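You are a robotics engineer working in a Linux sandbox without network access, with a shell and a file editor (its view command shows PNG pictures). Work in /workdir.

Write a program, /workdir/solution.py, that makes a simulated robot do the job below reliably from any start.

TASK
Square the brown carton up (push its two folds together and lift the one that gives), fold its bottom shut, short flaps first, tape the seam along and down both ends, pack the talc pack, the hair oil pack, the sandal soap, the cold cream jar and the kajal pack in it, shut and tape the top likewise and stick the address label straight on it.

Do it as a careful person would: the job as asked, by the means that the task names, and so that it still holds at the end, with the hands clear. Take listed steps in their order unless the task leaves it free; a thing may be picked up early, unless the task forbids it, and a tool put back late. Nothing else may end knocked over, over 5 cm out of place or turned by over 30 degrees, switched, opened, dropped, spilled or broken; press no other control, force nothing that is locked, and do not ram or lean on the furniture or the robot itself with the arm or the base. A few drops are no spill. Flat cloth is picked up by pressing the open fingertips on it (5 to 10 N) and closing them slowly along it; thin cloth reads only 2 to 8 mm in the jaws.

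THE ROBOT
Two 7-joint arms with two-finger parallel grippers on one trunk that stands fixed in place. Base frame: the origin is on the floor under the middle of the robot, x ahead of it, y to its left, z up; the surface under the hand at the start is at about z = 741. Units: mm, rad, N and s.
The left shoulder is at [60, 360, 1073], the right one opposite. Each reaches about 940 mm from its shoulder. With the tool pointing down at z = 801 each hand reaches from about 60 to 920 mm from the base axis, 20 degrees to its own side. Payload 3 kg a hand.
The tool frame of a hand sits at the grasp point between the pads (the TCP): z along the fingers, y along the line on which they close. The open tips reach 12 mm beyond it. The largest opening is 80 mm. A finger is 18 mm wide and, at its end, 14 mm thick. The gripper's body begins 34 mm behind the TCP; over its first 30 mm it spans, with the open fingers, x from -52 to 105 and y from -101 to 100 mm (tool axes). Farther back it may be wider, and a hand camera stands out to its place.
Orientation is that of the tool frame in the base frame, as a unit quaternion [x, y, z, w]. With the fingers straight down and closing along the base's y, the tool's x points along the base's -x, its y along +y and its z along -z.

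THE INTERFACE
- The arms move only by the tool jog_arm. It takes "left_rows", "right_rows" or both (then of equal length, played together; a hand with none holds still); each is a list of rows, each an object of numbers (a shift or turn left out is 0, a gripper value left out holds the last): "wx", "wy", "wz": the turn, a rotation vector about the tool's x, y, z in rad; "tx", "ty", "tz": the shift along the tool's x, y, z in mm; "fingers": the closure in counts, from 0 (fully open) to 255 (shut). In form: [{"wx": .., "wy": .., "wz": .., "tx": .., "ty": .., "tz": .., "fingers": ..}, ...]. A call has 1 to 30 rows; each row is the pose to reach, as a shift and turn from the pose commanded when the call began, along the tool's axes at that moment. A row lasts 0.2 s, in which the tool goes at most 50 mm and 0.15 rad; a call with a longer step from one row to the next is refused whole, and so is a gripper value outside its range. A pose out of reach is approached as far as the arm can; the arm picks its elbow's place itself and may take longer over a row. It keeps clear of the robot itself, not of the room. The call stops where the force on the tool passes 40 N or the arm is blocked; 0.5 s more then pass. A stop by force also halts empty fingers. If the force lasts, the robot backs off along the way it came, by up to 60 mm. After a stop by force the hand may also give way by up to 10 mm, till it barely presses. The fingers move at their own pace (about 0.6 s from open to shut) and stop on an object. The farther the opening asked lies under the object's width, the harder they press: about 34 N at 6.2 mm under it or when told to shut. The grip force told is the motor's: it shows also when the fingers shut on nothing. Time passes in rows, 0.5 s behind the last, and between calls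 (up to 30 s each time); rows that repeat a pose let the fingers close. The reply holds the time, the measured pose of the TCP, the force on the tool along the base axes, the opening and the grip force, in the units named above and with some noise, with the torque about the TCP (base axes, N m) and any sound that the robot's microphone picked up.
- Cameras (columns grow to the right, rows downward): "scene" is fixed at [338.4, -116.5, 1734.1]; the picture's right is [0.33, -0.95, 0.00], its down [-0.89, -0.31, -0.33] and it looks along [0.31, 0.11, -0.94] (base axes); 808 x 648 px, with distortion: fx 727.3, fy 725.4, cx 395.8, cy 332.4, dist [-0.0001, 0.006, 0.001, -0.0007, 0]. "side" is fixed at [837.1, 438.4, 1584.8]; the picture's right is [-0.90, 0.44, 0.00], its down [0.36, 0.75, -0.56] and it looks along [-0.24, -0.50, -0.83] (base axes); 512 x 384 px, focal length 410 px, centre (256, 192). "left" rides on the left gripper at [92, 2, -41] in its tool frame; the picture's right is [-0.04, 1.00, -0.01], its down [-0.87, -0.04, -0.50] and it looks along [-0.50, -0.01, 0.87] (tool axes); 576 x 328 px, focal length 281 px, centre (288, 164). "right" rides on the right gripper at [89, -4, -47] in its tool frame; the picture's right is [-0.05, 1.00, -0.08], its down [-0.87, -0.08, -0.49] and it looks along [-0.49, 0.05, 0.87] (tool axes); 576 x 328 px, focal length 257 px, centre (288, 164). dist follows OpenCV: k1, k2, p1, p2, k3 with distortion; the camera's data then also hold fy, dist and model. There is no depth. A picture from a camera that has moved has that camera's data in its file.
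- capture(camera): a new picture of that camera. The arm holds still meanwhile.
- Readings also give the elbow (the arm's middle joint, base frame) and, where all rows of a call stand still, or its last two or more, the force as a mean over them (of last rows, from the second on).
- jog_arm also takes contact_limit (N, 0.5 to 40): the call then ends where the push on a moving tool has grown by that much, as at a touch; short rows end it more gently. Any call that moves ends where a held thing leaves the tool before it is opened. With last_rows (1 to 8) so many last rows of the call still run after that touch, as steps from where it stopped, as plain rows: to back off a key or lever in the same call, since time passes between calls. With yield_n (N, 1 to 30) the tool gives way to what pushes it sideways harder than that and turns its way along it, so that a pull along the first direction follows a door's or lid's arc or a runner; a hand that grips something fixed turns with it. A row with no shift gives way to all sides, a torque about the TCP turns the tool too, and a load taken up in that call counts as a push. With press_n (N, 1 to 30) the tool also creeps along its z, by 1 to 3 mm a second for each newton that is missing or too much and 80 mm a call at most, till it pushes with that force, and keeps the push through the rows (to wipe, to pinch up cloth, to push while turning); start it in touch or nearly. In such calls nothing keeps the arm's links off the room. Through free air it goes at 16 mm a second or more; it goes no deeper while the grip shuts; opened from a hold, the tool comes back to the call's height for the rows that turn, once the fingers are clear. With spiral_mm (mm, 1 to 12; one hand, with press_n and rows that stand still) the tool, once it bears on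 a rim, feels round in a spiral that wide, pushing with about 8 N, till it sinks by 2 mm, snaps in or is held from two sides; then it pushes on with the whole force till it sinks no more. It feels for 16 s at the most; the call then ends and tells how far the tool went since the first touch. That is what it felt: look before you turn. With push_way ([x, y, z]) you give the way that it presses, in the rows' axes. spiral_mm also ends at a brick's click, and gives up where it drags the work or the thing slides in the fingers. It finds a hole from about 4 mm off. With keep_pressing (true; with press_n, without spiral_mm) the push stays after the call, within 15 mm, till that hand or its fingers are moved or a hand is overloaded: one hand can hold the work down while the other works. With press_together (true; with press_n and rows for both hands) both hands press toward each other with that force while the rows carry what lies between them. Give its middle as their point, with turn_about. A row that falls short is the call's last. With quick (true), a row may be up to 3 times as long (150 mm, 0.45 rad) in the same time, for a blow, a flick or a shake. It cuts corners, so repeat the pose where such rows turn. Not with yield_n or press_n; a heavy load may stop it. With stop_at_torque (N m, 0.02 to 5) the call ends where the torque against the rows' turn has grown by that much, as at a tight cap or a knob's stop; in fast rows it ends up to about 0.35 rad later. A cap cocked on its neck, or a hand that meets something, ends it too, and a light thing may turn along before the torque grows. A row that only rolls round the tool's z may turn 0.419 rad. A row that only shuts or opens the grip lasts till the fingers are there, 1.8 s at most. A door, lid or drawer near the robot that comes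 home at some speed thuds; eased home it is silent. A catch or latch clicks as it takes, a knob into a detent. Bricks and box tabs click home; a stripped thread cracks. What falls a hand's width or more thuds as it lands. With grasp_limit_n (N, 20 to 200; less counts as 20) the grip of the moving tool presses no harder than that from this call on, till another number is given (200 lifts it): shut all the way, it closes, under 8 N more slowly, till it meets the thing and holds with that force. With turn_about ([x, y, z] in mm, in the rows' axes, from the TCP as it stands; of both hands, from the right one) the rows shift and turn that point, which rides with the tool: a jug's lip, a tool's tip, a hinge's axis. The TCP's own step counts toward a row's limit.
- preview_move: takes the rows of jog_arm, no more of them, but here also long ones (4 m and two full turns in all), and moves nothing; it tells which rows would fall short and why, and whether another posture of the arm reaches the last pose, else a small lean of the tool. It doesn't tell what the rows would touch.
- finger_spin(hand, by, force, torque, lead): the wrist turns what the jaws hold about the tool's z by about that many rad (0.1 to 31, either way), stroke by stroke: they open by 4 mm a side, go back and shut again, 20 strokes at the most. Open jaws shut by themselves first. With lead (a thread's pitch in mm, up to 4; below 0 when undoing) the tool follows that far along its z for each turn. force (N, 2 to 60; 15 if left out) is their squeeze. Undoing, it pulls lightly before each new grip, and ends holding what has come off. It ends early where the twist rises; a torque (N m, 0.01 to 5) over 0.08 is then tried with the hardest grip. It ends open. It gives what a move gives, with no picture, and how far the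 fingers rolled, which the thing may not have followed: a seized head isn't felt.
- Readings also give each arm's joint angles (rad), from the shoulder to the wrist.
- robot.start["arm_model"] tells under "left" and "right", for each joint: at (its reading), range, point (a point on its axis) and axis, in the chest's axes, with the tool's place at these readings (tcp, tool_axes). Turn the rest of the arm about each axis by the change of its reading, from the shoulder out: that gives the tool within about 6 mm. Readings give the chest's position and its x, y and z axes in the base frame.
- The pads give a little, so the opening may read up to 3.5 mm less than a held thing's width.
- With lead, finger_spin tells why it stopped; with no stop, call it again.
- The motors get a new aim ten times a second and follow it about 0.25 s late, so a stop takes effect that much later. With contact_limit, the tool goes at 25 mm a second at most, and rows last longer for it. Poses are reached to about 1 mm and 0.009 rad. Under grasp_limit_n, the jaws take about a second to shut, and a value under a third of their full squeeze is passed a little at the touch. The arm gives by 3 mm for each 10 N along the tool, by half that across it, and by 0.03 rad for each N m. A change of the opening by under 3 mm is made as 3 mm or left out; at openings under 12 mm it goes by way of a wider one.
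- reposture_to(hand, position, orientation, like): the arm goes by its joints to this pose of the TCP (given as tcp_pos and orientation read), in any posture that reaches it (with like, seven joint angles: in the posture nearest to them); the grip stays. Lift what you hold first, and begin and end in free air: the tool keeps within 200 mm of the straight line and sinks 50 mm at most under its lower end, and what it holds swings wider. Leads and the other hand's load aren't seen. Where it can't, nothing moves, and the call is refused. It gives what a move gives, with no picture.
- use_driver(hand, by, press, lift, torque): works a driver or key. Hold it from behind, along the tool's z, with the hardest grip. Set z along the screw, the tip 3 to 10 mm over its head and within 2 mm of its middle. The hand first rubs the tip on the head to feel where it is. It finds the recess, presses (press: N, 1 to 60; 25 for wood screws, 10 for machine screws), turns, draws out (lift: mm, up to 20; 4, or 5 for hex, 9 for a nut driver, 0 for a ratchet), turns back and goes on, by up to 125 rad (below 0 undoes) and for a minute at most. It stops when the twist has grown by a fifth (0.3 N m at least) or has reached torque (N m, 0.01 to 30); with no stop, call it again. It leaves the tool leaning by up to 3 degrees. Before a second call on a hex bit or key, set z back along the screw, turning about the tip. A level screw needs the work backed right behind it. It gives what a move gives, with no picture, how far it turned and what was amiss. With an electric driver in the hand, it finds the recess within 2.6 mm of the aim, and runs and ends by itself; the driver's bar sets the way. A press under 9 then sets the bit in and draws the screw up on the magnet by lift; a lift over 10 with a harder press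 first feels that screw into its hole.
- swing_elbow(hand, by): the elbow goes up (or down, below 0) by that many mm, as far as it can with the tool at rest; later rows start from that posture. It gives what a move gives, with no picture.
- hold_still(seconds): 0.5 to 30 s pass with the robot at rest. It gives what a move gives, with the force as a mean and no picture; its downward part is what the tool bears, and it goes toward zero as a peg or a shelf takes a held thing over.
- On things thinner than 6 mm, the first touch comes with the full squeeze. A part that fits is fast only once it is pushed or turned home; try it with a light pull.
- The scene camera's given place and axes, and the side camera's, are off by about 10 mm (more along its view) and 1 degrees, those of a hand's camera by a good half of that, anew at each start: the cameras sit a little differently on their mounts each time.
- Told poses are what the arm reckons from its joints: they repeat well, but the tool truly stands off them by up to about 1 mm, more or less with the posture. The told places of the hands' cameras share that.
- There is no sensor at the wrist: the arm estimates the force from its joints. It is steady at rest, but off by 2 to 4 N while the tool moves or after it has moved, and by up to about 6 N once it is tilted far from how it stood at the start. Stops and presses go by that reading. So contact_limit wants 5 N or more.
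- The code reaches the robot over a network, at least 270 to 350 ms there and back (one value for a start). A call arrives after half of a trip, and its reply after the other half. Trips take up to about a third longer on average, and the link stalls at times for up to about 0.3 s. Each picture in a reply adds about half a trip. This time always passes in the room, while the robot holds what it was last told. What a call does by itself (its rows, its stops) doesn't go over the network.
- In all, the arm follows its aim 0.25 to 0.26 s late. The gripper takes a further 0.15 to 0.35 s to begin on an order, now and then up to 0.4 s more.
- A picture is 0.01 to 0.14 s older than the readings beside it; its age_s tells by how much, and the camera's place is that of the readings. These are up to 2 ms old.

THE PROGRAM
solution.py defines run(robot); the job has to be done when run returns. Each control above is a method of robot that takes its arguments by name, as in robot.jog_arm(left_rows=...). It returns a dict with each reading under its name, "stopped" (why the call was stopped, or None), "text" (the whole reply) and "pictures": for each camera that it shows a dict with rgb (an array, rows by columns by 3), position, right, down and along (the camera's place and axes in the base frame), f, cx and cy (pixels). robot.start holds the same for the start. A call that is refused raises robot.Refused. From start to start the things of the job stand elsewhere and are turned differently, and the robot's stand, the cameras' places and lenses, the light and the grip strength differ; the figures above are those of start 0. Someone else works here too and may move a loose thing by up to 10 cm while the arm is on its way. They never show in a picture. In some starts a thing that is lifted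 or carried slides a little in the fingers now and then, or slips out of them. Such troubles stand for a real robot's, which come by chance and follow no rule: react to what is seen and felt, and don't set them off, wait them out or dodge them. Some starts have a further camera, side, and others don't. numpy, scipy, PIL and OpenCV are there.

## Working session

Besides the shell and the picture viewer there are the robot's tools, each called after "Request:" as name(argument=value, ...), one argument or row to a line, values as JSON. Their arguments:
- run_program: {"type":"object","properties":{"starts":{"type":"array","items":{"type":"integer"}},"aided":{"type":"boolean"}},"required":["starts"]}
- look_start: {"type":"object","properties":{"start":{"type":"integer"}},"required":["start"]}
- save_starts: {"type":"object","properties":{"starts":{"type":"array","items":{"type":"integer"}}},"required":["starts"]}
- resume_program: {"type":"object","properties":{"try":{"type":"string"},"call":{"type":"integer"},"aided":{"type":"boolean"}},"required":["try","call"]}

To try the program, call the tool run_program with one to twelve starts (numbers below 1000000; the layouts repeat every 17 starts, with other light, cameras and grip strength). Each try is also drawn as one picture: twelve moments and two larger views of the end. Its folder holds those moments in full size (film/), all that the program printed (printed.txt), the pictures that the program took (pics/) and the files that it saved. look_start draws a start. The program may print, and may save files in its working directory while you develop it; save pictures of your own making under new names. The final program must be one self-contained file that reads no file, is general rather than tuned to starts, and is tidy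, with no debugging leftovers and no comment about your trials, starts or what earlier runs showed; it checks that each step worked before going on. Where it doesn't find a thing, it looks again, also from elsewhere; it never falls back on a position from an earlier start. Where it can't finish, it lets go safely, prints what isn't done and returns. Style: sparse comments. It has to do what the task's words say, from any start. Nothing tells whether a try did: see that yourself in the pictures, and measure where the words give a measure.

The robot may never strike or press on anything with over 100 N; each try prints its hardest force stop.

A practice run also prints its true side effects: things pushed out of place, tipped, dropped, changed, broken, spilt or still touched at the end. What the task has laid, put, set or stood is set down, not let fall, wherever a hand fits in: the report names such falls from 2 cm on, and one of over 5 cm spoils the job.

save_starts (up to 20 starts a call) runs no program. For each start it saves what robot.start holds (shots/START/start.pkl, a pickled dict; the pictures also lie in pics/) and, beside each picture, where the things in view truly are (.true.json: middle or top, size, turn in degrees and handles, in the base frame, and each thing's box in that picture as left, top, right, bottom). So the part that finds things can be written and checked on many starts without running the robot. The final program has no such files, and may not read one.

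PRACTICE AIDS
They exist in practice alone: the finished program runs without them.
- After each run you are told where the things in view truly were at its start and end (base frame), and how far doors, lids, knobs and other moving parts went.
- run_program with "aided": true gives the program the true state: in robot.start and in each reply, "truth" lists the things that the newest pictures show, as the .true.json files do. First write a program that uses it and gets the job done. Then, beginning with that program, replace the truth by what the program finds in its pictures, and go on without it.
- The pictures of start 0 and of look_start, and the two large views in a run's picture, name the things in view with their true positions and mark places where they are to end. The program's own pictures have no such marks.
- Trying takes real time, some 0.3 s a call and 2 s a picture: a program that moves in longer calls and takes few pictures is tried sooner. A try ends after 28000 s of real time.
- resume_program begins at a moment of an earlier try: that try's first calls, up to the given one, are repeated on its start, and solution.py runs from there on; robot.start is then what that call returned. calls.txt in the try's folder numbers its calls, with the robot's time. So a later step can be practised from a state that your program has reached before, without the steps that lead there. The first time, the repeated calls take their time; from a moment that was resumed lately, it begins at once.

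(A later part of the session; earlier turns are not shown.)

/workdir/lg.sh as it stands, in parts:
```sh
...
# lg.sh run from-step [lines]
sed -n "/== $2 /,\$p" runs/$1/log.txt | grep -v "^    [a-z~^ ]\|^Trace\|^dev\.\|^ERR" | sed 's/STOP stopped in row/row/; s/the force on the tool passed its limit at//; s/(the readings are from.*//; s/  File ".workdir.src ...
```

Request:
run_program(
  starts=[170,171,172,173,174,176,182,184],
  aided=true,
)

```text
start 170: the program ran to its end; ended at 1094 s after 528 calls; force stops 1, the hardest at 48 N; side effects: none; picture: runs/084_start170/film.png
truly, at the start (base frame, mm): brown carton middle [653.0, -157.0, 743.0], turned -77.0 degrees; talc pack middle [709.0, 51.0, 756.0], turned -160.0 degrees; brown carton inside top [612.0, -167.0, 820.0], turned -77.0 degrees; hair oil pack middle [850.0, 19.0, 759.0], turned 152.0 degrees; sandal soap middle [587.0, 30.0, 754.0], turned -2.0 degrees; cold cream jar middle [589.0, 223.0, 757.0], turned 78.0 degrees; kajal pack middle [625.0, 121.0, 751.0], turned 98.0 degrees; address label middle [821.0, 178.0, 816.0], turned -95.0 degrees; brown carton back bottom flap middle [603.0, -323.0, 752.0], turned to 0.0 degrees (shut 90.0, open 0.0); brown carton back wall middle [687.0, -303.0, 752.0], turned to 178.0 degrees (shut 90.0, open 0.0); brown carton front bottom flap middle [569.0, -177.0, 743.0], turned to 0.0 degrees (shut 90.0, open 0.0); brown carton back top flap middle [771.0, -284.0, 752.0], turned to 0.0 degrees (shut 90.0, open 0.0); brown carton left bottom flap middle [565.0, -142.0, 750.0], turned to 0.0 degrees (shut 90.0, open 0.0); label feeder middle [847.0, 176.0, 779.0], turned -95.0 degrees; brown carton left wall middle [645.0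, -123.0, 750.0], turned to 2.0 degrees (shut 90.0, open 0.0); brown carton front top flap middle [737.0, -138.0, 743.0], turned to 0.0 degrees (shut 90.0, open 0.0)
truly, at the end (base frame, mm): brown carton middle [546.0, -510.0, 865.0], turned -32.0 degrees; talc pack middle [709.0, 51.0, 756.0], turned -160.0 degrees; brown carton inside top [586.0, -445.0, 907.0], turned -32.0 degrees; hair oil pack middle [850.0, 19.0, 759.0], turned 152.0 degrees; sandal soap middle [587.0, 30.0, 754.0], turned -2.0 degrees; cold cream jar middle [589.0, 223.0, 757.0], turned 78.0 degrees; kajal pack middle [625.0, 121.0, 751.0], turned 98.0 degrees; address label middle [821.0, 178.0, 816.0], turned -95.0 degrees; brown carton front bottom flap middle [561.0, -485.0, 937.0], turned to 51.7 degrees (shut 90.0, open 0.0); brown carton left bottom flap middle [524.0, -406.0, 911.0], turned to 87.3 degrees (shut 90.0, open 0.0); brown carton back bottom flap middle [612.0, -406.0, 937.0], turned to 52.0 degrees (shut 90.0, open 0.0); brown carton left wall middle [492.0, -386.0, 865.0], turned to 89.6 degrees (shut 90.0, open 0.0); brown carton right bottom flap middle [649.0, -484.0, 911.0], turned to 87.3 degrees (shut 90.0, open 0.0); brown carton front top flap middle [546.0, -509.0, 779.0], turned to 1.4 degrees (shut 90.0, open 0.0); brown carton back wall middle [628.0, -380.0, 865.0], turned to 90.4 degrees (shut 90.0, open 0.0); brown carton left top flap middle [492.0, -386.0, 783.0], turned to -0.0 degrees (shut 90.0, open 0.0)
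truly, parts that move: brown carton back bottom flap turns from 90 (shut) to 0 (open) degrees: 0 at the start, 0 to 90.3 on the way, 52 at the end; brown carton back wall turns from 90 (shut) to 0 (open) degrees: 178 at the start, 47.8 to 178 on the way, 90.4 at the end; brown carton front bottom flap turns from 90 (shut) to 0 (open) degrees: 0 at the start, 0 to 90.3 on the way, 51.7 at the end; brown carton back top flap turns from 90 (shut) to 0 (open) degrees: 0 at the start, -1.4 to 1.5 on the way, -1.1 at the end; brown carton left bottom flap turns from 90 (shut) to 0 (open) degrees: 0 at the start, 0 to 101.3 on the way, 87.3 at the end; brown carton left wall turns from 90 (shut) to 0 (open) degrees: 2 at the start, 2 to 132.2 on the way, 89.6 at the end; brown carton front top flap turns from 90 (shut) to 0 (open) degrees: 0 at the start, -0.7 to 1.4 on the way, 1.4 at the end; brown carton left top flap turns from 90 (shut) to 0 (open) degrees: 0 at the start, 0 to 0 on the way, -0 at the end
Trying to tape the bottom: the tape doesn't hold the flaps.
Trying to tape the bottom: a move was stopped: stopped in row 4 (left hand): the force on the tool passed its 
Trying to tape the bottom: the tape doesn't hold the flaps.
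Trying to tape the bottom: the tape doesn't hold the flaps.
Not done: tape the bottom; turn the carton over; spread the long flaps; turn the carton round; spread the shor
END 1093.6 1190

start 171: the program ran to its end; ended at 1001 s after 489 calls; force stops 0; side effects: none; picture: runs/084_start171/film.png
truly, at the start (base frame, mm): brown carton middle [730.0, -171.0, 732.0], turned -84.0 degrees; talc pack middle [906.0, -96.0, 745.0], turned -91.0 degrees; brown carton inside top [688.0, -176.0, 809.0], turned -84.0 degrees; hair oil pack middle [843.0, 7.0, 748.0], turned 5.0 degrees; sandal soap middle [692.0, -9.0, 744.0], turned -82.0 degrees; cold cream jar middle [642.0, 178.0, 748.0], turned 56.0 degrees; kajal pack middle [582.0, 21.0, 740.0], turned -159.0 degrees; address label middle [830.0, 134.0, 805.0], turned -91.0 degrees; brown carton back bottom flap middle [661.0, -329.0, 741.0], turned to 0.0 degrees (shut 90.0, open 0.0); brown carton front bottom flap middle [644.0, -180.0, 732.0], turned to 0.0 degrees (shut 90.0, open 0.0); brown carton back wall middle [747.0, -320.0, 741.0], turned to 178.0 degrees (shut 90.0, open 0.0); brown carton left bottom flap middle [644.0, -145.0, 739.0], turned to 0.0 degrees (shut 90.0, open 0.0); brown carton left wall middle [726.0, -136.0, 739.0], turned to 2.0 degrees (shut 90.0, open 0.0); brown carton back top flap middle [832.0, -310.0, 741.0], turned to 0.0 degrees (shut 90.0, open 0.0); brown carton front top flap middle [816.0, -161.0, 732.0], turned to 0.0 degrees (shut 90.0, open 0.0); brown carton left top flap middle [808.0, -127.0, 739.0], turned to 0.0 degrees (shut 90.0, open 0.0)
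truly, at the end (base frame, mm): brown carton middle [529.0, -279.0, 854.0], turned -84.0 degrees; talc pack middle [819.0, -103.0, 745.0], turned -94.0 degrees; brown carton inside top [606.0, -272.0, 896.0], turned -84.0 degrees; hair oil pack middle [843.0, 7.0, 748.0], turned 5.0 degrees; sandal soap middle [701.0, 17.0, 744.0], turned 0.0 degrees; cold cream jar middle [642.0, 178.0, 748.0], turned 56.0 degrees; kajal pack middle [582.0, 21.0, 740.0], turned -159.0 degrees; address label middle [830.0, 134.0, 805.0], turned -91.0 degrees; brown carton right bottom flap middle [613.0, -345.0, 901.0], turned to 85.7 degrees (shut 90.0, open 0.0); brown carton front bottom flap middle [553.0, -277.0, 932.0], turned to 38.2 degrees (shut 90.0, open 0.0); brown carton right wall middle [617.0, -383.0, 854.0], turned to 89.9 degrees (shut 90.0, open 0.0); brown carton back bottom flap middle [659.0, -266.0, 932.0], turned to 38.2 degrees (shut 90.0, open 0.0); brown carton right top flap middle [617.0, -383.0, 772.0], turned to -0.1 degrees (shut 90.0, open 0.0); brown carton front top flap middle [530.0, -279.0, 768.0], turned to 1.0 degrees (shut 90.0, open 0.0); brown carton left bottom flap middle [598.0, -198.0, 901.0], turned to 85.7 degrees (shut 90.0, open 0.0); brown carton back wall middle [682.0, -264.0, 854.0], turned to 90.1 degrees (shut 90.0, open 0.0)
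truly, parts that move: brown carton back bottom flap turns from 90 (shut) to 0 (open) degrees: 0 at the start, 0 to 90.3 on the way, 38.2 at the end; brown carton front bottom flap turns from 90 (shut) to 0 (open) degrees: 0 at the start, 0 to 90.3 on the way, 38.2 at the end; brown carton back wall turns from 90 (shut) to 0 (open) degrees: 178 at the start, 47.9 to 178 on the way, 90.1 at the end; brown carton left bottom flap turns from 90 (shut) to 0 (open) degrees: 0 at the start, 0 to 131.9 on the way, 85.7 at the end; brown carton left wall turns from 90 (shut) to 0 (open) degrees: 2 at the start, 2 to 132.1 on the way, 89.9 at the end; brown carton back top flap turns from 90 (shut) to 0 (open) degrees: 0 at the start, -1.4 to 1.8 on the way, -0.7 at the end; brown carton front top flap turns from 90 (shut) to 0 (open) degrees: 0 at the start, -0.4 to 1 on the way, 1 at the end; brown carton left top flap turns from 90 (shut) to 0 (open) degrees: 0 at the start, 0 to 3.8 on the way, 1.4 at the end
Trying to tape the bottom: the tape doesn't hold the flaps.
Trying to tape the bottom: the tape doesn't hold the flaps.
Trying to turn the carton over: the left hand can't reach [ 722. -259.  934.].
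Trying to turn the carton over: the left hand can't reach [ 722. -259.  934.].
Trying to turn the carton over: the left hand can't reach [ 722. -259.  934.].
Trying to turn the carton over: the left hand can't reach [ 722. -259.  934.].
END 1001.1 1064

start 172: the program ran to its end; ended at 735 s after 344 calls; force stops 0; side effects: none; picture: runs/084_start172/film.png
truly, at the start (base frame, mm): brown carton middle [727.0, -17.0, 732.0], turned -100.0 degrees; talc pack middle [886.0, 201.0, 744.0], turned -164.0 degrees; brown carton inside top [685.0, -10.0, 809.0], turned -100.0 degrees; hair oil pack middle [556.0, 155.0, 747.0], turned -70.0 degrees; sandal soap middle [542.0, 331.0, 743.0], turned 0.0 degrees; cold cream jar middle [632.0, 384.0, 748.0], turned 25.0 degrees; kajal pack middle [672.0, 253.0, 740.0], turned 150.0 degrees; address label middle [774.0, 313.0, 805.0], turned -83.0 degrees; brown carton back bottom flap middle [616.0, -150.0, 741.0], turned to 0.0 degrees (shut 90.0, open 0.0); brown carton front bottom flap middle [642.0, -3.0, 732.0], turned to 0.0 degrees (shut 90.0, open 0.0); brown carton right bottom flap middle [614.0, -185.0, 735.0], turned to -0.0 degrees (shut 90.0, open 0.0); brown carton left bottom flap middle [652.0, 31.0, 739.0], turned to 0.0 degrees (shut 90.0, open 0.0); brown carton back wall middle [701.0, -165.0, 741.0], turned to 178.0 degrees (shut 90.0, open 0.0); brown carton right wall middle [695.0, -200.0, 735.0], turned to 2.0 degrees (shut 90.0, open 0.0); brown carton left wall middle [733.0, 17.0, 739.0], turned to 2.0 degrees (shut 90.0, open 0.0); label feeder middle [800.0, 316.0, 768.0], turned -83.0 degrees
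truly, at the end (base frame, mm): brown carton middle [538.0, -487.0, 854.0], turned -30.0 degrees; talc pack middle [886.0, 201.0, 744.0], turned -164.0 degrees; brown carton inside top [576.0, -420.0, 896.0], turned -30.0 degrees; hair oil pack middle [556.0, 155.0, 747.0], turned -70.0 degrees; sandal soap middle [542.0, 331.0, 743.0], turned 0.0 degrees; cold cream jar middle [632.0, 384.0, 748.0], turned 25.0 degrees; kajal pack middle [672.0, 253.0, 740.0], turned 150.0 degrees; address label middle [774.0, 313.0, 805.0], turned -83.0 degrees; brown carton front bottom flap middle [553.0, -461.0, 926.0], turned to 52.4 degrees (shut 90.0, open 0.0); brown carton left bottom flap middle [513.0, -384.0, 900.0], turned to 87.5 degrees (shut 90.0, open 0.0); brown carton back bottom flap middle [601.0, -380.0, 926.0], turned to 52.0 degrees (shut 90.0, open 0.0); brown carton left wall middle [480.0, -365.0, 854.0], turned to 89.5 degrees (shut 90.0, open 0.0); brown carton right bottom flap middle [641.0, -457.0, 900.0], turned to 87.5 degrees (shut 90.0, open 0.0); brown carton front top flap middle [539.0, -486.0, 768.0], turned to 1.2 degrees (shut 90.0, open 0.0); brown carton right wall middle [674.0, -476.0, 854.0], turned to 89.5 degrees (shut 90.0, open 0.0); brown carton back wall middle [616.0, -354.0, 854.0], turned to 90.5 degrees (shut 90.0, open 0.0)
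truly, parts that move: brown carton back bottom flap turns from 90 (shut) to 0 (open) degrees: 0 at the start, 0 to 90.3 on the way, 52 at the end; brown carton front bottom flap turns from 90 (shut) to 0 (open) degrees: 0 at the start, 0 to 90.3 on the way, 52.4 at the end; brown carton right bottom flap turns from 90 (shut) to 0 (open) degrees: -0 at the start, -0 to 103.8 on the way, 87.5 at the end; brown carton left bottom flap turns from 90 (shut) to 0 (open) degrees: 0 at the start, 0 to 130.1 on the way, 87.5 at the end; brown carton back wall turns from 90 (shut) to 0 (open) degrees: 178 at the start, 47.7 to 178 on the way, 90.5 at the end; brown carton right wall turns from 90 (shut) to 0 (open) degrees: 2 at the start, 2 to 132.3 on the way, 89.5 at the end; brown carton left wall turns from 90 (shut) to 0 (open) degrees: 2 at the start, 2 to 99.5 on the way, 89.5 at the end; brown carton left top flap turns from 90 (shut) to 0 (open) degrees: 0 at the start, 0 to 4.7 on the way, 1.2 at the end
Trying to tape the bottom: the tape doesn't hold the flaps.
Trying to tape the bottom: the tape doesn't hold the flaps.
Trying to tape the bottom: a move was stopped: stopped in row 12 (right hand): the arm was blocked; the comman
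Letting go: a move was stopped: stopped in row 2 (right hand): the arm was blocked; the commanded pose is now 
Trying to tape the bottom: a move was stopped: stopped in row 2 (right hand): the arm was blocked (hand on som
Not done: tape the bottom; turn the carton over; spread the long flaps; turn the carton round; spread the shor
END 735.2 764

start 173: the program ran to its end; ended at 1450 s after 626 calls; force stops 0; side effects: none; picture: runs/084_start173/film.png
truly, at the start (base frame, mm): brown carton middle [694.0, -178.0, 748.0], turned -99.0 degrees; talc pack middle [885.0, -43.0, 761.0], turned 102.0 degrees; brown carton inside top [652.0, -172.0, 825.0], turned -99.0 degrees; hair oil pack middle [642.0, 95.0, 764.0], turned -75.0 degrees; sandal soap middle [745.0, 52.0, 760.0], turned 32.0 degrees; cold cream jar middle [572.0, 109.0, 763.0], turned -142.0 degrees; kajal pack middle [554.0, -25.0, 756.0], turned -102.0 degrees; address label middle [851.0, 180.0, 822.0], turned -93.0 degrees; brown carton back bottom flap middle [586.0, -313.0, 757.0], turned to 0.0 degrees (shut 90.0, open 0.0); brown carton front bottom flap middle [609.0, -165.0, 748.0], turned to 0.0 degrees (shut 90.0, open 0.0); label feeder middle [877.0, 178.0, 784.0], turned -93.0 degrees; brown carton right bottom flap middle [584.0, -348.0, 751.0], turned to -0.0 degrees (shut 90.0, open 0.0); brown carton left bottom flap middle [618.0, -131.0, 755.0], turned to 0.0 degrees (shut 90.0, open 0.0); brown carton back wall middle [671.0, -326.0, 757.0], turned to 178.0 degrees (shut 90.0, open 0.0); brown carton right wall middle [665.0, -361.0, 751.0], turned to 2.0 degrees (shut 90.0, open 0.0); brown carton left wall middle [699.0, -144.0, 755.0], turned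 to 2.0 degrees (shut 90.0, open 0.0)
truly, at the end (base frame, mm): brown carton middle [652.0, -203.0, 796.0], turned -9.0 degrees; talc pack middle [710.0, -284.0, 768.0], turned -98.0 degrees; brown carton inside top [641.0, -279.0, 754.0], turned -9.0 degrees; hair oil pack middle [571.0, -264.0, 771.0], turned 81.0 degrees; sandal soap middle [636.0, -271.0, 763.0], turned 82.0 degrees; cold cream jar middle [634.0, -269.0, 793.0], turned -61.0 degrees; kajal pack middle [697.0, -282.0, 792.0], turned -99.0 degrees; address label middle [647.0, -248.0, 847.0], turned -99.0 degrees; brown carton back top flap middle [635.0, -317.0, 845.0], turned to 90.2 degrees (shut 90.0, open 0.0); brown carton left top flap middle [568.0, -268.0, 841.0], turned to 89.9 degrees (shut 90.0, open 0.0); brown carton back wall middle [629.0, -355.0, 797.0], turned to 90.1 degrees (shut 90.0, open 0.0); brown carton left wall middle [530.0, -263.0, 797.0], turned to 89.9 degrees (shut 90.0, open 0.0); brown carton front top flap middle [646.0, -241.0, 844.0], turned to 90.2 degrees (shut 90.0, open 0.0); brown carton right top flap middle [714.0, -290.0, 841.0], turned to 89.9 degrees (shut 90.0, open 0.0); brown carton left bottom flap middle [568.0, -268.0, 752.0], turned to 89.7 degrees (shut 90.0, open 0.0); brown carton back bottom flap middle [635.0, -317.0, 748.0], turned to 90.0 degrees (shut 90.0, open 0.0)
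truly, parts that move: brown carton back bottom flap turns from 90 (shut) to 0 (open) degrees: 0 at the start, 0 to 90.3 on the way, 90 at the end; brown carton front bottom flap turns from 90 (shut) to 0 (open) degrees: 0 at the start, 0 to 90.3 on the way, 90 at the end; brown carton right bottom flap turns from 90 (shut) to 0 (open) degrees: -0 at the start, -0 to 100.8 on the way, 89.7 at the end; brown carton left bottom flap turns from 90 (shut) to 0 (open) degrees: 0 at the start, 0 to 100.1 on the way, 89.7 at the end; brown carton back wall turns from 90 (shut) to 0 (open) degrees: 178 at the start, 47.6 to 178 on the way, 90.1 at the end; brown carton right wall turns from 90 (shut) to 0 (open) degrees: 2 at the start, 2 to 132.4 on the way, 89.9 at the end; brown carton left wall turns from 90 (shut) to 0 (open) degrees: 2 at the start, 2 to 101.3 on the way, 89.9 at the end; brown carton left top flap turns from 90 (shut) to 0 (open) degrees: 0 at the start, -34.2 to 101.1 on the way, 89.9 at the end
Trying to pack the hair oil pack: the left hand has missed its hold.
END 1449.6 1457

start 174: the program ran to its end; ended at 858 s after 403 calls; force stops 1, the hardest at 40 N; side effects: none; picture: runs/084_start174/film.png
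truly, at the start (base frame, mm): brown carton middle [670.0, -121.0, 737.0], turned -79.0 degrees; talc pack middle [907.0, 118.0, 749.0], turned -110.0 degrees; brown carton inside top [628.0, -128.0, 813.0], turned -79.0 degrees; hair oil pack middle [716.0, 118.0, 752.0], turned 161.0 degrees; sandal soap middle [595.0, 196.0, 748.0], turned 97.0 degrees; cold cream jar middle [675.0, 288.0, 751.0], turned -22.0 degrees; kajal pack middle [595.0, 92.0, 745.0], turned -94.0 degrees; address label middle [817.0, 278.0, 810.0], turned -76.0 degrees; brown carton back bottom flap middle [613.0, -284.0, 746.0], turned to 0.0 degrees (shut 90.0, open 0.0); brown carton back wall middle [698.0, -268.0, 746.0], turned to 178.0 degrees (shut 90.0, open 0.0); brown carton front bottom flap middle [585.0, -137.0, 737.0], turned to 0.0 degrees (shut 90.0, open 0.0); brown carton back top flap middle [782.0, -252.0, 746.0], turned to 0.0 degrees (shut 90.0, open 0.0); brown carton left bottom flap middle [582.0, -101.0, 743.0], turned to 0.0 degrees (shut 90.0, open 0.0); brown carton left wall middle [663.0, -86.0, 743.0], turned to 2.0 degrees (shut 90.0, open 0.0); brown carton front top flap middle [755.0, -104.0, 737.0], turned to 0.0 degrees (shut 90.0, open 0.0); red tape gun middle [817.0, -490.0, 764.0], turned 57.0 degrees
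truly, at the end (base frame, mm): brown carton middle [739.0, -270.0, 785.0], turned -82.0 degrees; talc pack middle [732.0, -56.0, 749.0], turned 170.0 degrees; brown carton inside top [663.0, -280.0, 743.0], turned -82.0 degrees; hair oil pack middle [716.0, 118.0, 752.0], turned 161.0 degrees; sandal soap middle [595.0, 196.0, 748.0], turned 97.0 degrees; cold cream jar middle [675.0, 288.0, 751.0], turned -22.0 degrees; kajal pack middle [595.0, 92.0, 745.0], turned -94.0 degrees; address label middle [817.0, 278.0, 810.0], turned -76.0 degrees; brown carton back top flap middle [565.0, -294.0, 864.0], turned to -34.7 degrees (shut 90.0, open 0.0); brown carton right top flap middle [681.0, -412.0, 861.0], turned to -33.6 degrees (shut 90.0, open 0.0); brown carton back wall middle [587.0, -291.0, 785.0], turned to 90.2 degrees (shut 90.0, open 0.0); brown carton right wall middle [678.0, -391.0, 785.0], turned to 89.8 degrees (shut 90.0, open 0.0); brown carton right bottom flap middle [673.0, -353.0, 741.0], turned to 89.8 degrees (shut 90.0, open 0.0)
truly, parts that move: brown carton back bottom flap turns from 90 (shut) to 0 (open) degrees: 0 at the start, 0 to 90.3 on the way, 90.1 at the end; brown carton back wall turns from 90 (shut) to 0 (open) degrees: 178 at the start, 47.6 to 178 on the way, 90.2 at the end; brown carton front bottom flap turns from 90 (shut) to 0 (open) degrees: 0 at the start, 0 to 90.3 on the way, 90.1 at the end; brown carton back top flap turns from 90 (shut) to 0 (open) degrees: 0 at the start, -34.8 to 16.1 on the way, -34.7 at the end; brown carton left bottom flap turns from 90 (shut) to 0 (open) degrees: 0 at the start, 0 to 100 on the way, 89.8 at the end; brown carton left wall turns from 90 (shut) to 0 (open) degrees: 2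 at the start, 2 to 132.4 on the way, 89.8 at the end; brown carton front top flap turns from 90 (shut) to 0 (open) degrees: 0 at the start, -35 to 0.5 on the way, -34.9 at the end; brown carton left top flap turns from 90 (shut) to 0 (open) degrees: 0 at the start, -33.5 to 0 on the way, -33.5 at the end
Trying to tape the bottom: a move was stopped: stopped in row 3 (right hand): the force on the tool passed its
Trying to pack the talc pack: what the right hand held has slipped out.
ERR KeyError('talc pack')

start 176: the program ran to its end; ended at 1134 s after 571 calls; force stops 1, the hardest at 48 N; side effects: none; picture: runs/084_start176/film.png
truly, at the start (base frame, mm): brown carton middle [712.0, -253.0, 750.0], turned -102.0 degrees; talc pack middle [635.0, -51.0, 763.0], turned 162.0 degrees; brown carton inside top [671.0, -244.0, 826.0], turned -102.0 degrees; hair oil pack middle [575.0, 127.0, 766.0], turned 88.0 degrees; sandal soap middle [745.0, 47.0, 761.0], turned -21.0 degrees; cold cream jar middle [652.0, 172.0, 766.0], turned -170.0 degrees; kajal pack middle [853.0, -47.0, 758.0], turned 43.0 degrees; address label middle [857.0, 103.0, 823.0], turned -79.0 degrees; brown carton back bottom flap middle [597.0, -382.0, 759.0], turned to 0.0 degrees (shut 90.0, open 0.0); brown carton front bottom flap middle [628.0, -235.0, 750.0], turned to 0.0 degrees (shut 90.0, open 0.0); brown carton left bottom flap middle [639.0, -202.0, 756.0], turned to 0.0 degrees (shut 90.0, open 0.0); brown carton back wall middle [682.0, -400.0, 759.0], turned to 178.0 degrees (shut 90.0, open 0.0); brown carton left wall middle [719.0, -218.0, 756.0], turned to 2.0 degrees (shut 90.0, open 0.0); brown carton back top flap middle [766.0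, -417.0, 759.0], turned to 0.0 degrees (shut 90.0, open 0.0); brown carton front top flap middle [797.0, -270.0, 750.0], turned to 0.0 degrees (shut 90.0, open 0.0); brown carton left top flap middle [800.0, -235.0, 756.0], turned to 0.0 degrees (shut 90.0, open 0.0)
truly, at the end (base frame, mm): brown carton middle [656.0, -340.0, 872.0], turned -34.0 degrees; talc pack middle [599.0, 260.0, 763.0], turned -155.0 degrees; brown carton inside top [699.0, -277.0, 914.0], turned -34.0 degrees; hair oil pack middle [575.0, 127.0, 766.0], turned 88.0 degrees; sandal soap middle [745.0, 47.0, 761.0], turned -21.0 degrees; cold cream jar middle [652.0, 172.0, 766.0], turned -170.0 degrees; kajal pack middle [638.0, 0.0, 758.0], turned 0.0 degrees; address label middle [857.0, 103.0, 823.0], turned -79.0 degrees; brown carton front bottom flap middle [669.0, -320.0, 949.0], turned to 39.3 degrees (shut 90.0, open 0.0); brown carton left bottom flap middle [638.0, -236.0, 918.0], turned to 86.9 degrees (shut 90.0, open 0.0); brown carton left wall middle [607.0, -214.0, 872.0], turned to 89.0 degrees (shut 90.0, open 0.0); brown carton front top flap middle [656.0, -340.0, 785.0], turned to 1.2 degrees (shut 90.0, open 0.0); brown carton right bottom flap middle [761.0, -318.0, 917.0], turned to 87.8 degrees (shut 90.0, open 0.0); brown carton back bottom flap middle [727.0, -239.0, 943.0], turned to 52.2 degrees (shut 90.0, open 0.0)
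truly, parts that move: brown carton back bottom flap turns from 90 (shut) to 0 (open) degrees: 0 at the start, 0 to 90.3 on the way, 52.2 at the end; brown carton front bottom flap turns from 90 (shut) to 0 (open) degrees: 0 at the start, 0 to 90.3 on the way, 39.3 at the end; brown carton left bottom flap turns from 90 (shut) to 0 (open) degrees: 0 at the start, 0 to 102.5 on the way, 86.9 at the end; brown carton back wall turns from 90 (shut) to 0 (open) degrees: 178 at the start, 47.7 to 178 on the way, 91 at the end; brown carton left wall turns from 90 (shut) to 0 (open) degrees: 2 at the start, 2 to 132.3 on the way, 89 at the end; brown carton back top flap turns from 90 (shut) to 0 (open) degrees: 0 at the start, 0 to 1.7 on the way, 0.6 at the end; brown carton front top flap turns from 90 (shut) to 0 (open) degrees: 0 at the start, -0.3 to 1.2 on the way, 1.2 at the end; brown carton left top flap turns from 90 (shut) to 0 (open) degrees: 0 at the start, 0 to 0 on the way, 0 at the end
Trying to tape the bottom: the tape doesn't hold the flaps.
Trying to tape the bottom: the tape doesn't hold the flaps.
Trying to tape the bottom: a move was stopped: stopped in row 6 (left hand): the force on the tool passed its 
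Trying to tape the bottom: the tape doesn't hold the flaps.
Not done: tape the bottom; turn the carton over; spread the long flaps; turn the carton round; spread the shor
END 1133.6 1250

start 182: the program ran to its end; ended at 1473 s after 642 calls; force stops 0; side effects: none; picture: runs/084_start182/film.png
truly, at the start (base frame, mm): brown carton middle [722.0, -106.0, 745.0], turned -95.0 degrees; talc pack middle [668.0, 250.0, 758.0], turned -72.0 degrees; brown carton inside top [680.0, -102.0, 822.0], turned -95.0 degrees; hair oil pack middle [639.0, 86.0, 761.0], turned 152.0 degrees; sandal soap middle [910.0, 117.0, 757.0], turned 172.0 degrees; cold cream jar middle [918.0, 342.0, 761.0], turned -66.0 degrees; kajal pack middle [754.0, 139.0, 753.0], turned 89.0 degrees; address label middle [867.0, 223.0, 819.0], turned -87.0 degrees; brown carton back bottom flap middle [623.0, -248.0, 755.0], turned to 0.0 degrees (shut 90.0, open 0.0); brown carton front bottom flap middle [636.0, -98.0, 745.0], turned to 0.0 degrees (shut 90.0, open 0.0); brown carton left bottom flap middle [643.0, -64.0, 752.0], turned to 0.0 degrees (shut 90.0, open 0.0); brown carton right bottom flap middle [623.0, -283.0, 748.0], turned to -0.0 degrees (shut 90.0, open 0.0); brown carton back wall middle [709.0, -255.0, 755.0], turned to 178.0 degrees (shut 90.0, open 0.0); brown carton left wall middle [726.0, -71.0, 752.0], turned to 2.0 degrees (shut 90.0, open 0.0); brown carton right wall middle [705.0, -291.0, 748.0], turned to 2.0 degrees (shut 90.0, open 0.0); brown carton left top flap middle [808.0, -79.0, 752.0], turned to 0.0 degrees (shut 90.0, open 0.0)
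truly, at the end (base frame, mm): brown carton middle [652.0, -204.0, 794.0], turned -8.0 degrees; talc pack middle [713.0, -284.0, 765.0], turned -98.0 degrees; brown carton inside top [641.0, -280.0, 752.0], turned -8.0 degrees; hair oil pack middle [572.0, -268.0, 768.0], turned -98.0 degrees; sandal soap middle [638.0, -271.0, 760.0], turned -98.0 degrees; address label middle [647.0, -246.0, 844.0], turned -98.0 degrees; brown carton back top flap middle [636.0, -318.0, 842.0], turned to 90.2 degrees (shut 90.0, open 0.0); brown carton left top flap middle [568.0, -269.0, 838.0], turned to 89.9 degrees (shut 90.0, open 0.0); brown carton back wall middle [630.0, -356.0, 794.0], turned to 90.2 degrees (shut 90.0, open 0.0); brown carton left wall middle [531.0, -264.0, 794.0], turned to 89.8 degrees (shut 90.0, open 0.0); brown carton front top flap middle [647.0, -241.0, 842.0], turned to 90.2 degrees (shut 90.0, open 0.0); brown carton left bottom flap middle [568.0, -269.0, 749.0], turned to 89.7 degrees (shut 90.0, open 0.0); brown carton right top flap middle [714.0, -290.0, 838.0], turned to 89.9 degrees (shut 90.0, open 0.0); brown carton back bottom flap middle [636.0, -318.0, 745.0], turned to 90.0 degrees (shut 90.0, open 0.0)
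truly, parts that move: brown carton back bottom flap turns from 90 (shut) to 0 (open) degrees: 0 at the start, 0 to 90.3 on the way, 90 at the end; brown carton front bottom flap turns from 90 (shut) to 0 (open) degrees: 0 at the start, 0 to 90.3 on the way, 90 at the end; brown carton left bottom flap turns from 90 (shut) to 0 (open) degrees: 0 at the start, 0 to 101.3 on the way, 89.7 at the end; brown carton right bottom flap turns from 90 (shut) to 0 (open) degrees: -0 at the start, -0 to 103.6 on the way, 89.7 at the end; brown carton back wall turns from 90 (shut) to 0 (open) degrees: 178 at the start, 47.6 to 178 on the way, 90.2 at the end; brown carton left wall turns from 90 (shut) to 0 (open) degrees: 2 at the start, 2 to 132.4 on the way, 89.8 at the end; brown carton right wall turns from 90 (shut) to 0 (open) degrees: 2 at the start, 2 to 132.4 on the way, 89.8 at the end; brown carton left top flap turns from 90 (shut) to 0 (open) degrees: 0 at the start, -34.2 to 102.5 on the way, 89.9 at the end
END 1472.5 1466

start 184: the program ran to its end; ended at 232 s after 105 calls; force stops 0; side effects: none; picture: runs/084_start184/film.png
truly, at the start (base frame, mm): brown carton middle [717.0, -241.0, 734.0], turned -99.0 degrees; talc pack middle [871.0, -22.0, 749.0], turned 4.0 degrees; brown carton inside top [675.0, -234.0, 811.0], turned -99.0 degrees; hair oil pack middle [681.0, -21.0, 752.0], turned 75.0 degrees; sandal soap middle [763.0, -19.0, 747.0], turned -100.0 degrees; cold cream jar middle [623.0, 105.0, 750.0], turned -47.0 degrees; kajal pack middle [699.0, 149.0, 743.0], turned 87.0 degrees; address label middle [790.0, 111.0, 808.0], turned -88.0 degrees; brown carton back bottom flap middle [608.0, -374.0, 743.0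], turned to 0.0 degrees (shut 90.0, open 0.0); brown carton back wall middle [693.0, -388.0, 743.0], turned to 178.0 degrees (shut 90.0, open 0.0); brown carton front bottom flap middle [632.0, -227.0, 734.0], turned to 0.0 degrees (shut 90.0, open 0.0); label feeder middle [816.0, 112.0, 770.0], turned -88.0 degrees; brown carton left bottom flap middle [641.0, -193.0, 741.0], turned to 0.0 degrees (shut 90.0, open 0.0); brown carton back top flap middle [778.0, -402.0, 743.0], turned to 0.0 degrees (shut 90.0, open 0.0); brown carton left wall middle [723.0, -206.0, 741.0], turned to 2.0 degrees (shut 90.0, open 0.0)
truly, at the end (base frame, mm): brown carton middle [663.0, -246.0, 734.0], turned -85.0 degrees; talc pack middle [966.0, -9.0, 749.0], turned 5.0 degrees; brown carton inside top [621.0, -249.0, 811.0], turned -85.0 degrees; hair oil pack middle [641.0, 19.0, 752.0], turned 25.0 degrees; sandal soap middle [600.0, 197.0, 747.0], turned -60.0 degrees; cold cream jar middle [623.0, 105.0, 750.0], turned -47.0 degrees; kajal pack middle [699.0, 149.0, 743.0], turned 87.0 degrees; address label middle [790.0, 111.0, 808.0], turned -88.0 degrees; brown carton back bottom flap middle [589.0, -402.0, 743.0], turned to 0.0 degrees (shut 90.0, open 0.0); brown carton back wall middle [675.0, -395.0, 743.0], turned to 178.0 degrees (shut 90.0, open 0.0)
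truly, parts that move: brown carton back bottom flap turns from 90 (shut) to 0 (open) degrees: 0 at the start, 0 to 0 on the way, 0 at the end; brown carton back wall turns from 90 (shut) to 0 (open) degrees: 178 at the start, 178 to 178 on the way, 178 at the end; brown carton front bottom flap turns from 90 (shut) to 0 (open) degrees: 0 at the start, 0 to 0 on the way, 0 at the end; brown carton left bottom flap turns from 90 (shut) to 0 (open) degrees: 0 at the start, 0 to 0 on the way, 0 at the end; brown carton back top flap turns from 90 (shut) to 0 (open) degrees: 0 at the start, 0 to 0 on the way, 0 at the end; brown carton left wall turns from 90 (shut) to 0 (open) degrees: 2 at the start, 2 to 2 on the way, 2 at the end; brown carton left top flap turns from 90 (shut) to 0 (open) degrees: 0 at the start, 0 to 0 on the way, 0 at the end; brown carton front top flap turns from 90 (shut) to 0 (open) degrees: 0 at the start, 0 to 0 on the way, 0 at the end
Trying to square the carton up: no hand gets at the talc pack.
Trying to square the carton up: no hand gets at the talc pack.
Trying to square the carton up: no hand gets at the talc pack.
Trying to square the carton up: no hand gets at the talc pack.
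Not done: square the carton up; stand it bottom up; fold the bottom shut; tape the bottom; turn the carton ove
END 231.9 195
```

```bash
cd /workdir; for s in 170 171 172 176 174 173; do echo "#### $s"; sed -n '/== 5 /,$p' runs/084_start$s/log.txt | grep -v "^    [a-z~^ ]" | sed 's/STOP stopped in row/row/; s/the force on the tool passed its limit at//; s/(the readings are from.*//; s/  */ /g' | awk '/Trying|== 6/{print; exit} {print}' | cut -c1-200; done
```

```text
#### 170
== 5 tape the bottom [125] 319s real 285
 [139] see carton 643 -280 81 [174 -1 45 88 47 85] q82 e(-0.9 0.7 -0.2) a90 bb44 fb45 lb86 rb86
 [141] see tape gun 650 -694 4 [0] q94 e(0.4 -0.3 0.4)
 hold 13.9 [-0.6 0.3 19. ]
 -44:13.0:0 -28:13.0:0 -9:13.0:0 -105:8.6:0 -86:8.6:0 -67:8.6:0 -48:8.6:0 hold 3.1 [-2.4 1.4 5.7]
 -29:8.6:0 -10:8.6:0 10:8.6:0 29:8.6:0 48:8.6:0 67:8.6:0 86:8.6:0 105:8.6:0 -9:13.0:0 -26:13.0:0 -41:13.0:0 cut 34 cut 39 cut 44 cut 49 cut 54 cut 59 [216] 492.6 jog_arm R [ 692.8 -685.8 777.5] F[-0.1
 [224] see carton 568 -453 56 [174 -2 51 89 54 90] q67 e(-1.6 4.7 -0.0) a90 bb51 fb51 lb87 rb87
 !! job:70
Trying to tape the bottom: the tape doesn't hold the flaps.
#### 171
== 5 tape the bottom [174] 417s real 367
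 [188] see carton 642 -280 80 [174 -2 46 89 47 84] q75 e(-0.3 1.1 -0.5) a87 bb46 fb46
 [190] see tape gun 652 -697 5 [0] q93 e(0.3 -0.1 0.3)
 hold 13.9 [ 1.1 -3.8 19.1]
 -44:13.0:0 -28:13.0:0 -9:13.0:0 -105:8.6:0 -86:8.6:0 -67:8.6:0 -48:8.6:0 hold 16.1 [-8. -2.4 16.9]
 -29:8.6:0 -10:8.6:0 10:8.6:0 29:8.6:0 48:8.6:0 67:8.6:0 86:8.6:0 105:8.6:0 -9:13.0:0 -26:13.0:0 -41:13.0:0 cut 34 cut 39 cut 44 cut 49 cut 54 cut 59 [265] 583.5 jog_arm R [ 694. -686.7 769.5] F[-0.2 
 [273] see carton 694 -273 48 [174 -1 69 90 54 90] q71 e(0.1 0.5 -1.3) a88 bb53 fb53
 !! job:70
Trying to tape the bottom: the tape doesn't hold the flaps.
#### 172
== 5 tape the bottom [126] 318s real 288
 [140] see carton 645 -241 81 [174 0 45 83 46 83] q90 e(-0.8 0.8 -0.2) a90 bb46 fb46 lb87 rb87
 [142] see tape gun 651 -657 5 [0] q93 e(0.5 -0.5 0.5)
 hold 13.5 [-2.6 -0.5 21. ]
 -44:13.0:0 -28:13.0:0 -9:13.0:0 -105:8.6:0 -86:8.6:0 -67:8.6:0 -48:8.6:0 hold 8.8 [-3.3 0.8 13.7]
 -29:8.6:0 -10:8.6:0 10:8.6:0 29:8.6:0 48:8.6:0 67:8.6:0 86:8.6:0 105:8.6:0 -9:13.0:0 -26:13.0:0 -41:13.0:0 cut 34 cut 39 cut 44 cut 49 cut 54 cut 59 [217] 489.0 jog_arm R [ 692.9 -646.2 765.3] F[-0.9
 [225] see carton 646 -317 7 [174 0 92 90 41 91] q75 e(-0.7 -2.1 0.0) a90 bb42 fb41 lb86 rb86
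 !! job:70
Trying to tape the bottom: the tape doesn't hold the flaps.
#### 176
== 5 tape the bottom [169] 402s real 354
 [183] see carton 643 -280 81 [174 0 44 88 48 86] q82 e(-0.7 1.4 -0.2) a89 bb45 fb45 lb87 rb87
 [185] see tape gun 652 -698 5 [0] q93 e(0.7 -0.7 1.0)
 hold 13.799999999999999 [ 2.5 -1.2 18. ]
 -44:13.0:0 -28:13.0:0 -9:13.0:0 -105:8.6:0 -86:8.6:0 -67:8.6:0 -48:8.6:0 hold 16.7 [-7.2 2.2 15.9]
 -29:8.6:0 -10:8.6:0 10:8.6:0 29:8.6:0 48:8.6:0 67:8.6:0 86:8.6:0 105:8.6:0 -9:13.0:0 -26:13.0:0 -41:13.0:0 cut 34 cut 39 cut 44 cut 49 cut 54 cut 59 [260] 564.5 jog_arm R [ 694. -685.6 785.2] F[-2.4 
 [268] see carton 697 -277 56 [174 0 55 90 43 90] q86 e(-0.6 -0.3 -1.4) a89 bb52 fb39 lb87
 !! job:70
Trying to tape the bottom: the tape doesn't hold the flaps.
#### 174
== 5 tape the bottom [126] 310s real 281
 [140] see carton 642 -279 83 [174 -1 45 90 47 88] q86 e(0.6 0.9 0.5) a89 bb45 fb45
 [142] see tape gun 651 -694 5 [0] q96 e(1.1 -0.4 0.5)
 hold 12.7 [ 0. -3. 21.]
 -44:13.0:0 -28:13.0:0 -9:13.0:0 -105:8.6:0 -86:8.6:0 -67:8.6:0 -48:8.6:0 hold 17.4 [-4.7 0.5 23.3]
 -29:8.6:0 -10:8.6:0 10:8.6:0 29:8.6:0 48:8.6:0 67:8.6:0 86:8.6:0 105:8.6:0 -9:13.0:0 -26:13.0:0 -41:13.0:0 cut 34 cut 39 cut 44 cut 49 [211] 451.1 jog_arm R [ 434.3 -255.4 1047.7] F[-3.1 -4.2 6.3] w2
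 !! job:66 tape:96 tape:58 arms:117
Trying to tape the bottom: a move was stopped: stopped in row 3 (right hand): 40 N 
#### 173
== 5 tape the bottom [170] 427s real 377
 [184] see carton 642 -280 81 [174 0 46 88 45 86] q88 e(-0.6 1.1 -0.1) a90 bb45 fb45 lb86 rb87
 [186] see tape gun 651 -696 5 [0] q95 e(1.0 -1.0 0.4)
 hold 11.6 [-1.4 -0.2 18.4]
 -44:2.5:1 -28:2.5:2 -9:2.5:3 -105:3.0:4 -86:3.0:5 -67:3.0:6 -48:3.0:7 hold 11.8 [-7.6 -0.4 21.6]
 -29:3.0:8 -10:3.0:9 10:3.0:10 29:3.0:11 48:3.0:12 67:3.0:13 86:3.0:14 105:3.0:15 -9:7.0:16 -26:7.0:17 -41:8.5:18 cut 34 cut 39 cut 44 [237] 559.7 jog_arm R [ 425.5 -246.2 1045. ] F[-4.7 1.6 -3. ] w22
 cut 49 [250] see carton 644 -278 81 [174 0 87 89 85 88] q79 e(-1.0 0.5 -1.1) a90 
== 6 turn the carton over [250] 590s real 577
```

```bash
cd /workdir && for s in 170 171 172 176 174 173 182; do echo "$s: $(grep -c heard runs/084_start$s/log.txt) $(grep -o 'heard: .*' runs/084_start$s/log.txt | cut -c1-30| sort | uniq -c | tr '\n' ' ')"; done; sed -n '/== 5 /,/== 6 /p' runs/084_start174/log.txt | tail -n +8 | sed 's/  */ /g' | cut -c1-220; grep -o ' -41:[0-9.]*:[0-9]*' runs/084_start*/log.txt | tr '\n' ' '; ls runs/084_start170/ runs/084_start170/film
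```

```text
170: 0 
171: 0 
172: 0 
176: 0 
174: 2       1 heard: snap       1 heard: thud | stopped in row 4 
173: 2       2 heard: snap 
182: 2       2 heard: snap 
Trying to tape the bottom: a move was stopped: stopped in row 3 (right hand): the force on the tool passed its limit at 40 N (the readings are from after the stop); the commanded pose is now the measured one.
 [218] 470.9 jog_arm R [ 695.2 -690.6 771.6] F[ 0. 1.1 -3.3] w22.0 STOP stopped in row 5 (right hand): touch
== 5 tape the bottom [222] 478s real 489
 [226] see carton 684 -250 20 [174 1 49 91 54 89] q83 e(-1.1 0.5 -0.4) a90 bb51 fb51 lb87 rb87
 [240] see carton 643 -280 82 [174 0 50 91 51 89] q83 e(-0.8 1.1 0.5) a90 bb51 fb50 lb87 rb87
 [242] see tape gun 640 -697 6 [0] q96 e(0.9 -0.7 0.0)
 hold 12.0 [ 2.7 1.2 23. ]
 -44:1.0:1 -28:4.0:2 -9:4.0:3 -105:2.2:4 -86:2.2:5 -67:2.2:6 -48:2.2:7 hold 8.5 [-3.3 -0.2 25.2]
 -29:2.2:8 -10:2.2:9 10:2.2:10 29:2.2:11 48:2.2:12 67:2.2:13 86:2.2:14 105:2.2:15 -9:5.5:16 -26:5.5:17 -41:5.5:18 cut 34 cut 39 cut 44 [291] 609.6 jog_arm R [ 422.3 -248.7 1033. ] F[-3.7 0.4 -5.1] w22.1 heard: snap
 cut 49 [304] see carton 643 -277 82 [174 0 86 86 86 88] q65 e(0.5 1.2 -0.1) a90 
== 6 turn the carton over [304] 639s real 681
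runs/084_start170/log.txt: -41:13.0:0 runs/084_start170/log.txt: -41:13.0:0 runs/084_start170/log.txt: -41:13.0:0 runs/084_start171/log.txt: -41:13.0:0 runs/084_start171/log.txt: -41:13.0:0 runs/084_start171/log.txt: -41:13.0:0 runs/084_start172/log.txt: -41:13.0:0 runs/084_start172/log.txt: -41:13.0:0 runs/084_start173/log.txt: -41:8.5:18 runs/084_start173/log.txt: -41:5.5:18 runs/084_start174/log.txt: -41:13.0:0 runs/084_start174/log.txt: -41:5.5:18 runs/084_start176/log.txt: -41:13.0:0 runs/084_start176/log.txt: -41:13.0:0 runs/084_start176/log.txt: -41:13.0:0 runs/084_start182/log.txt: -41:4.0:18 runs/084_start182/log.txt: -41:5.5:18 runs/084_start170/:
calls.txt
film
film.png
log.txt
pics
printed.txt
solution.py
state01.pkl
state02.pkl
state03.pkl
state04.pkl
state05.pkl

runs/084_start170/film:
00_0s.png
01_43s.png
02_89s.png
03_128s.png
04_185s.png
05_260s.png
06_368s.png
07_510s.png
08_707s.png
09_828s.png
10_970s.png
11_1094s.png
```

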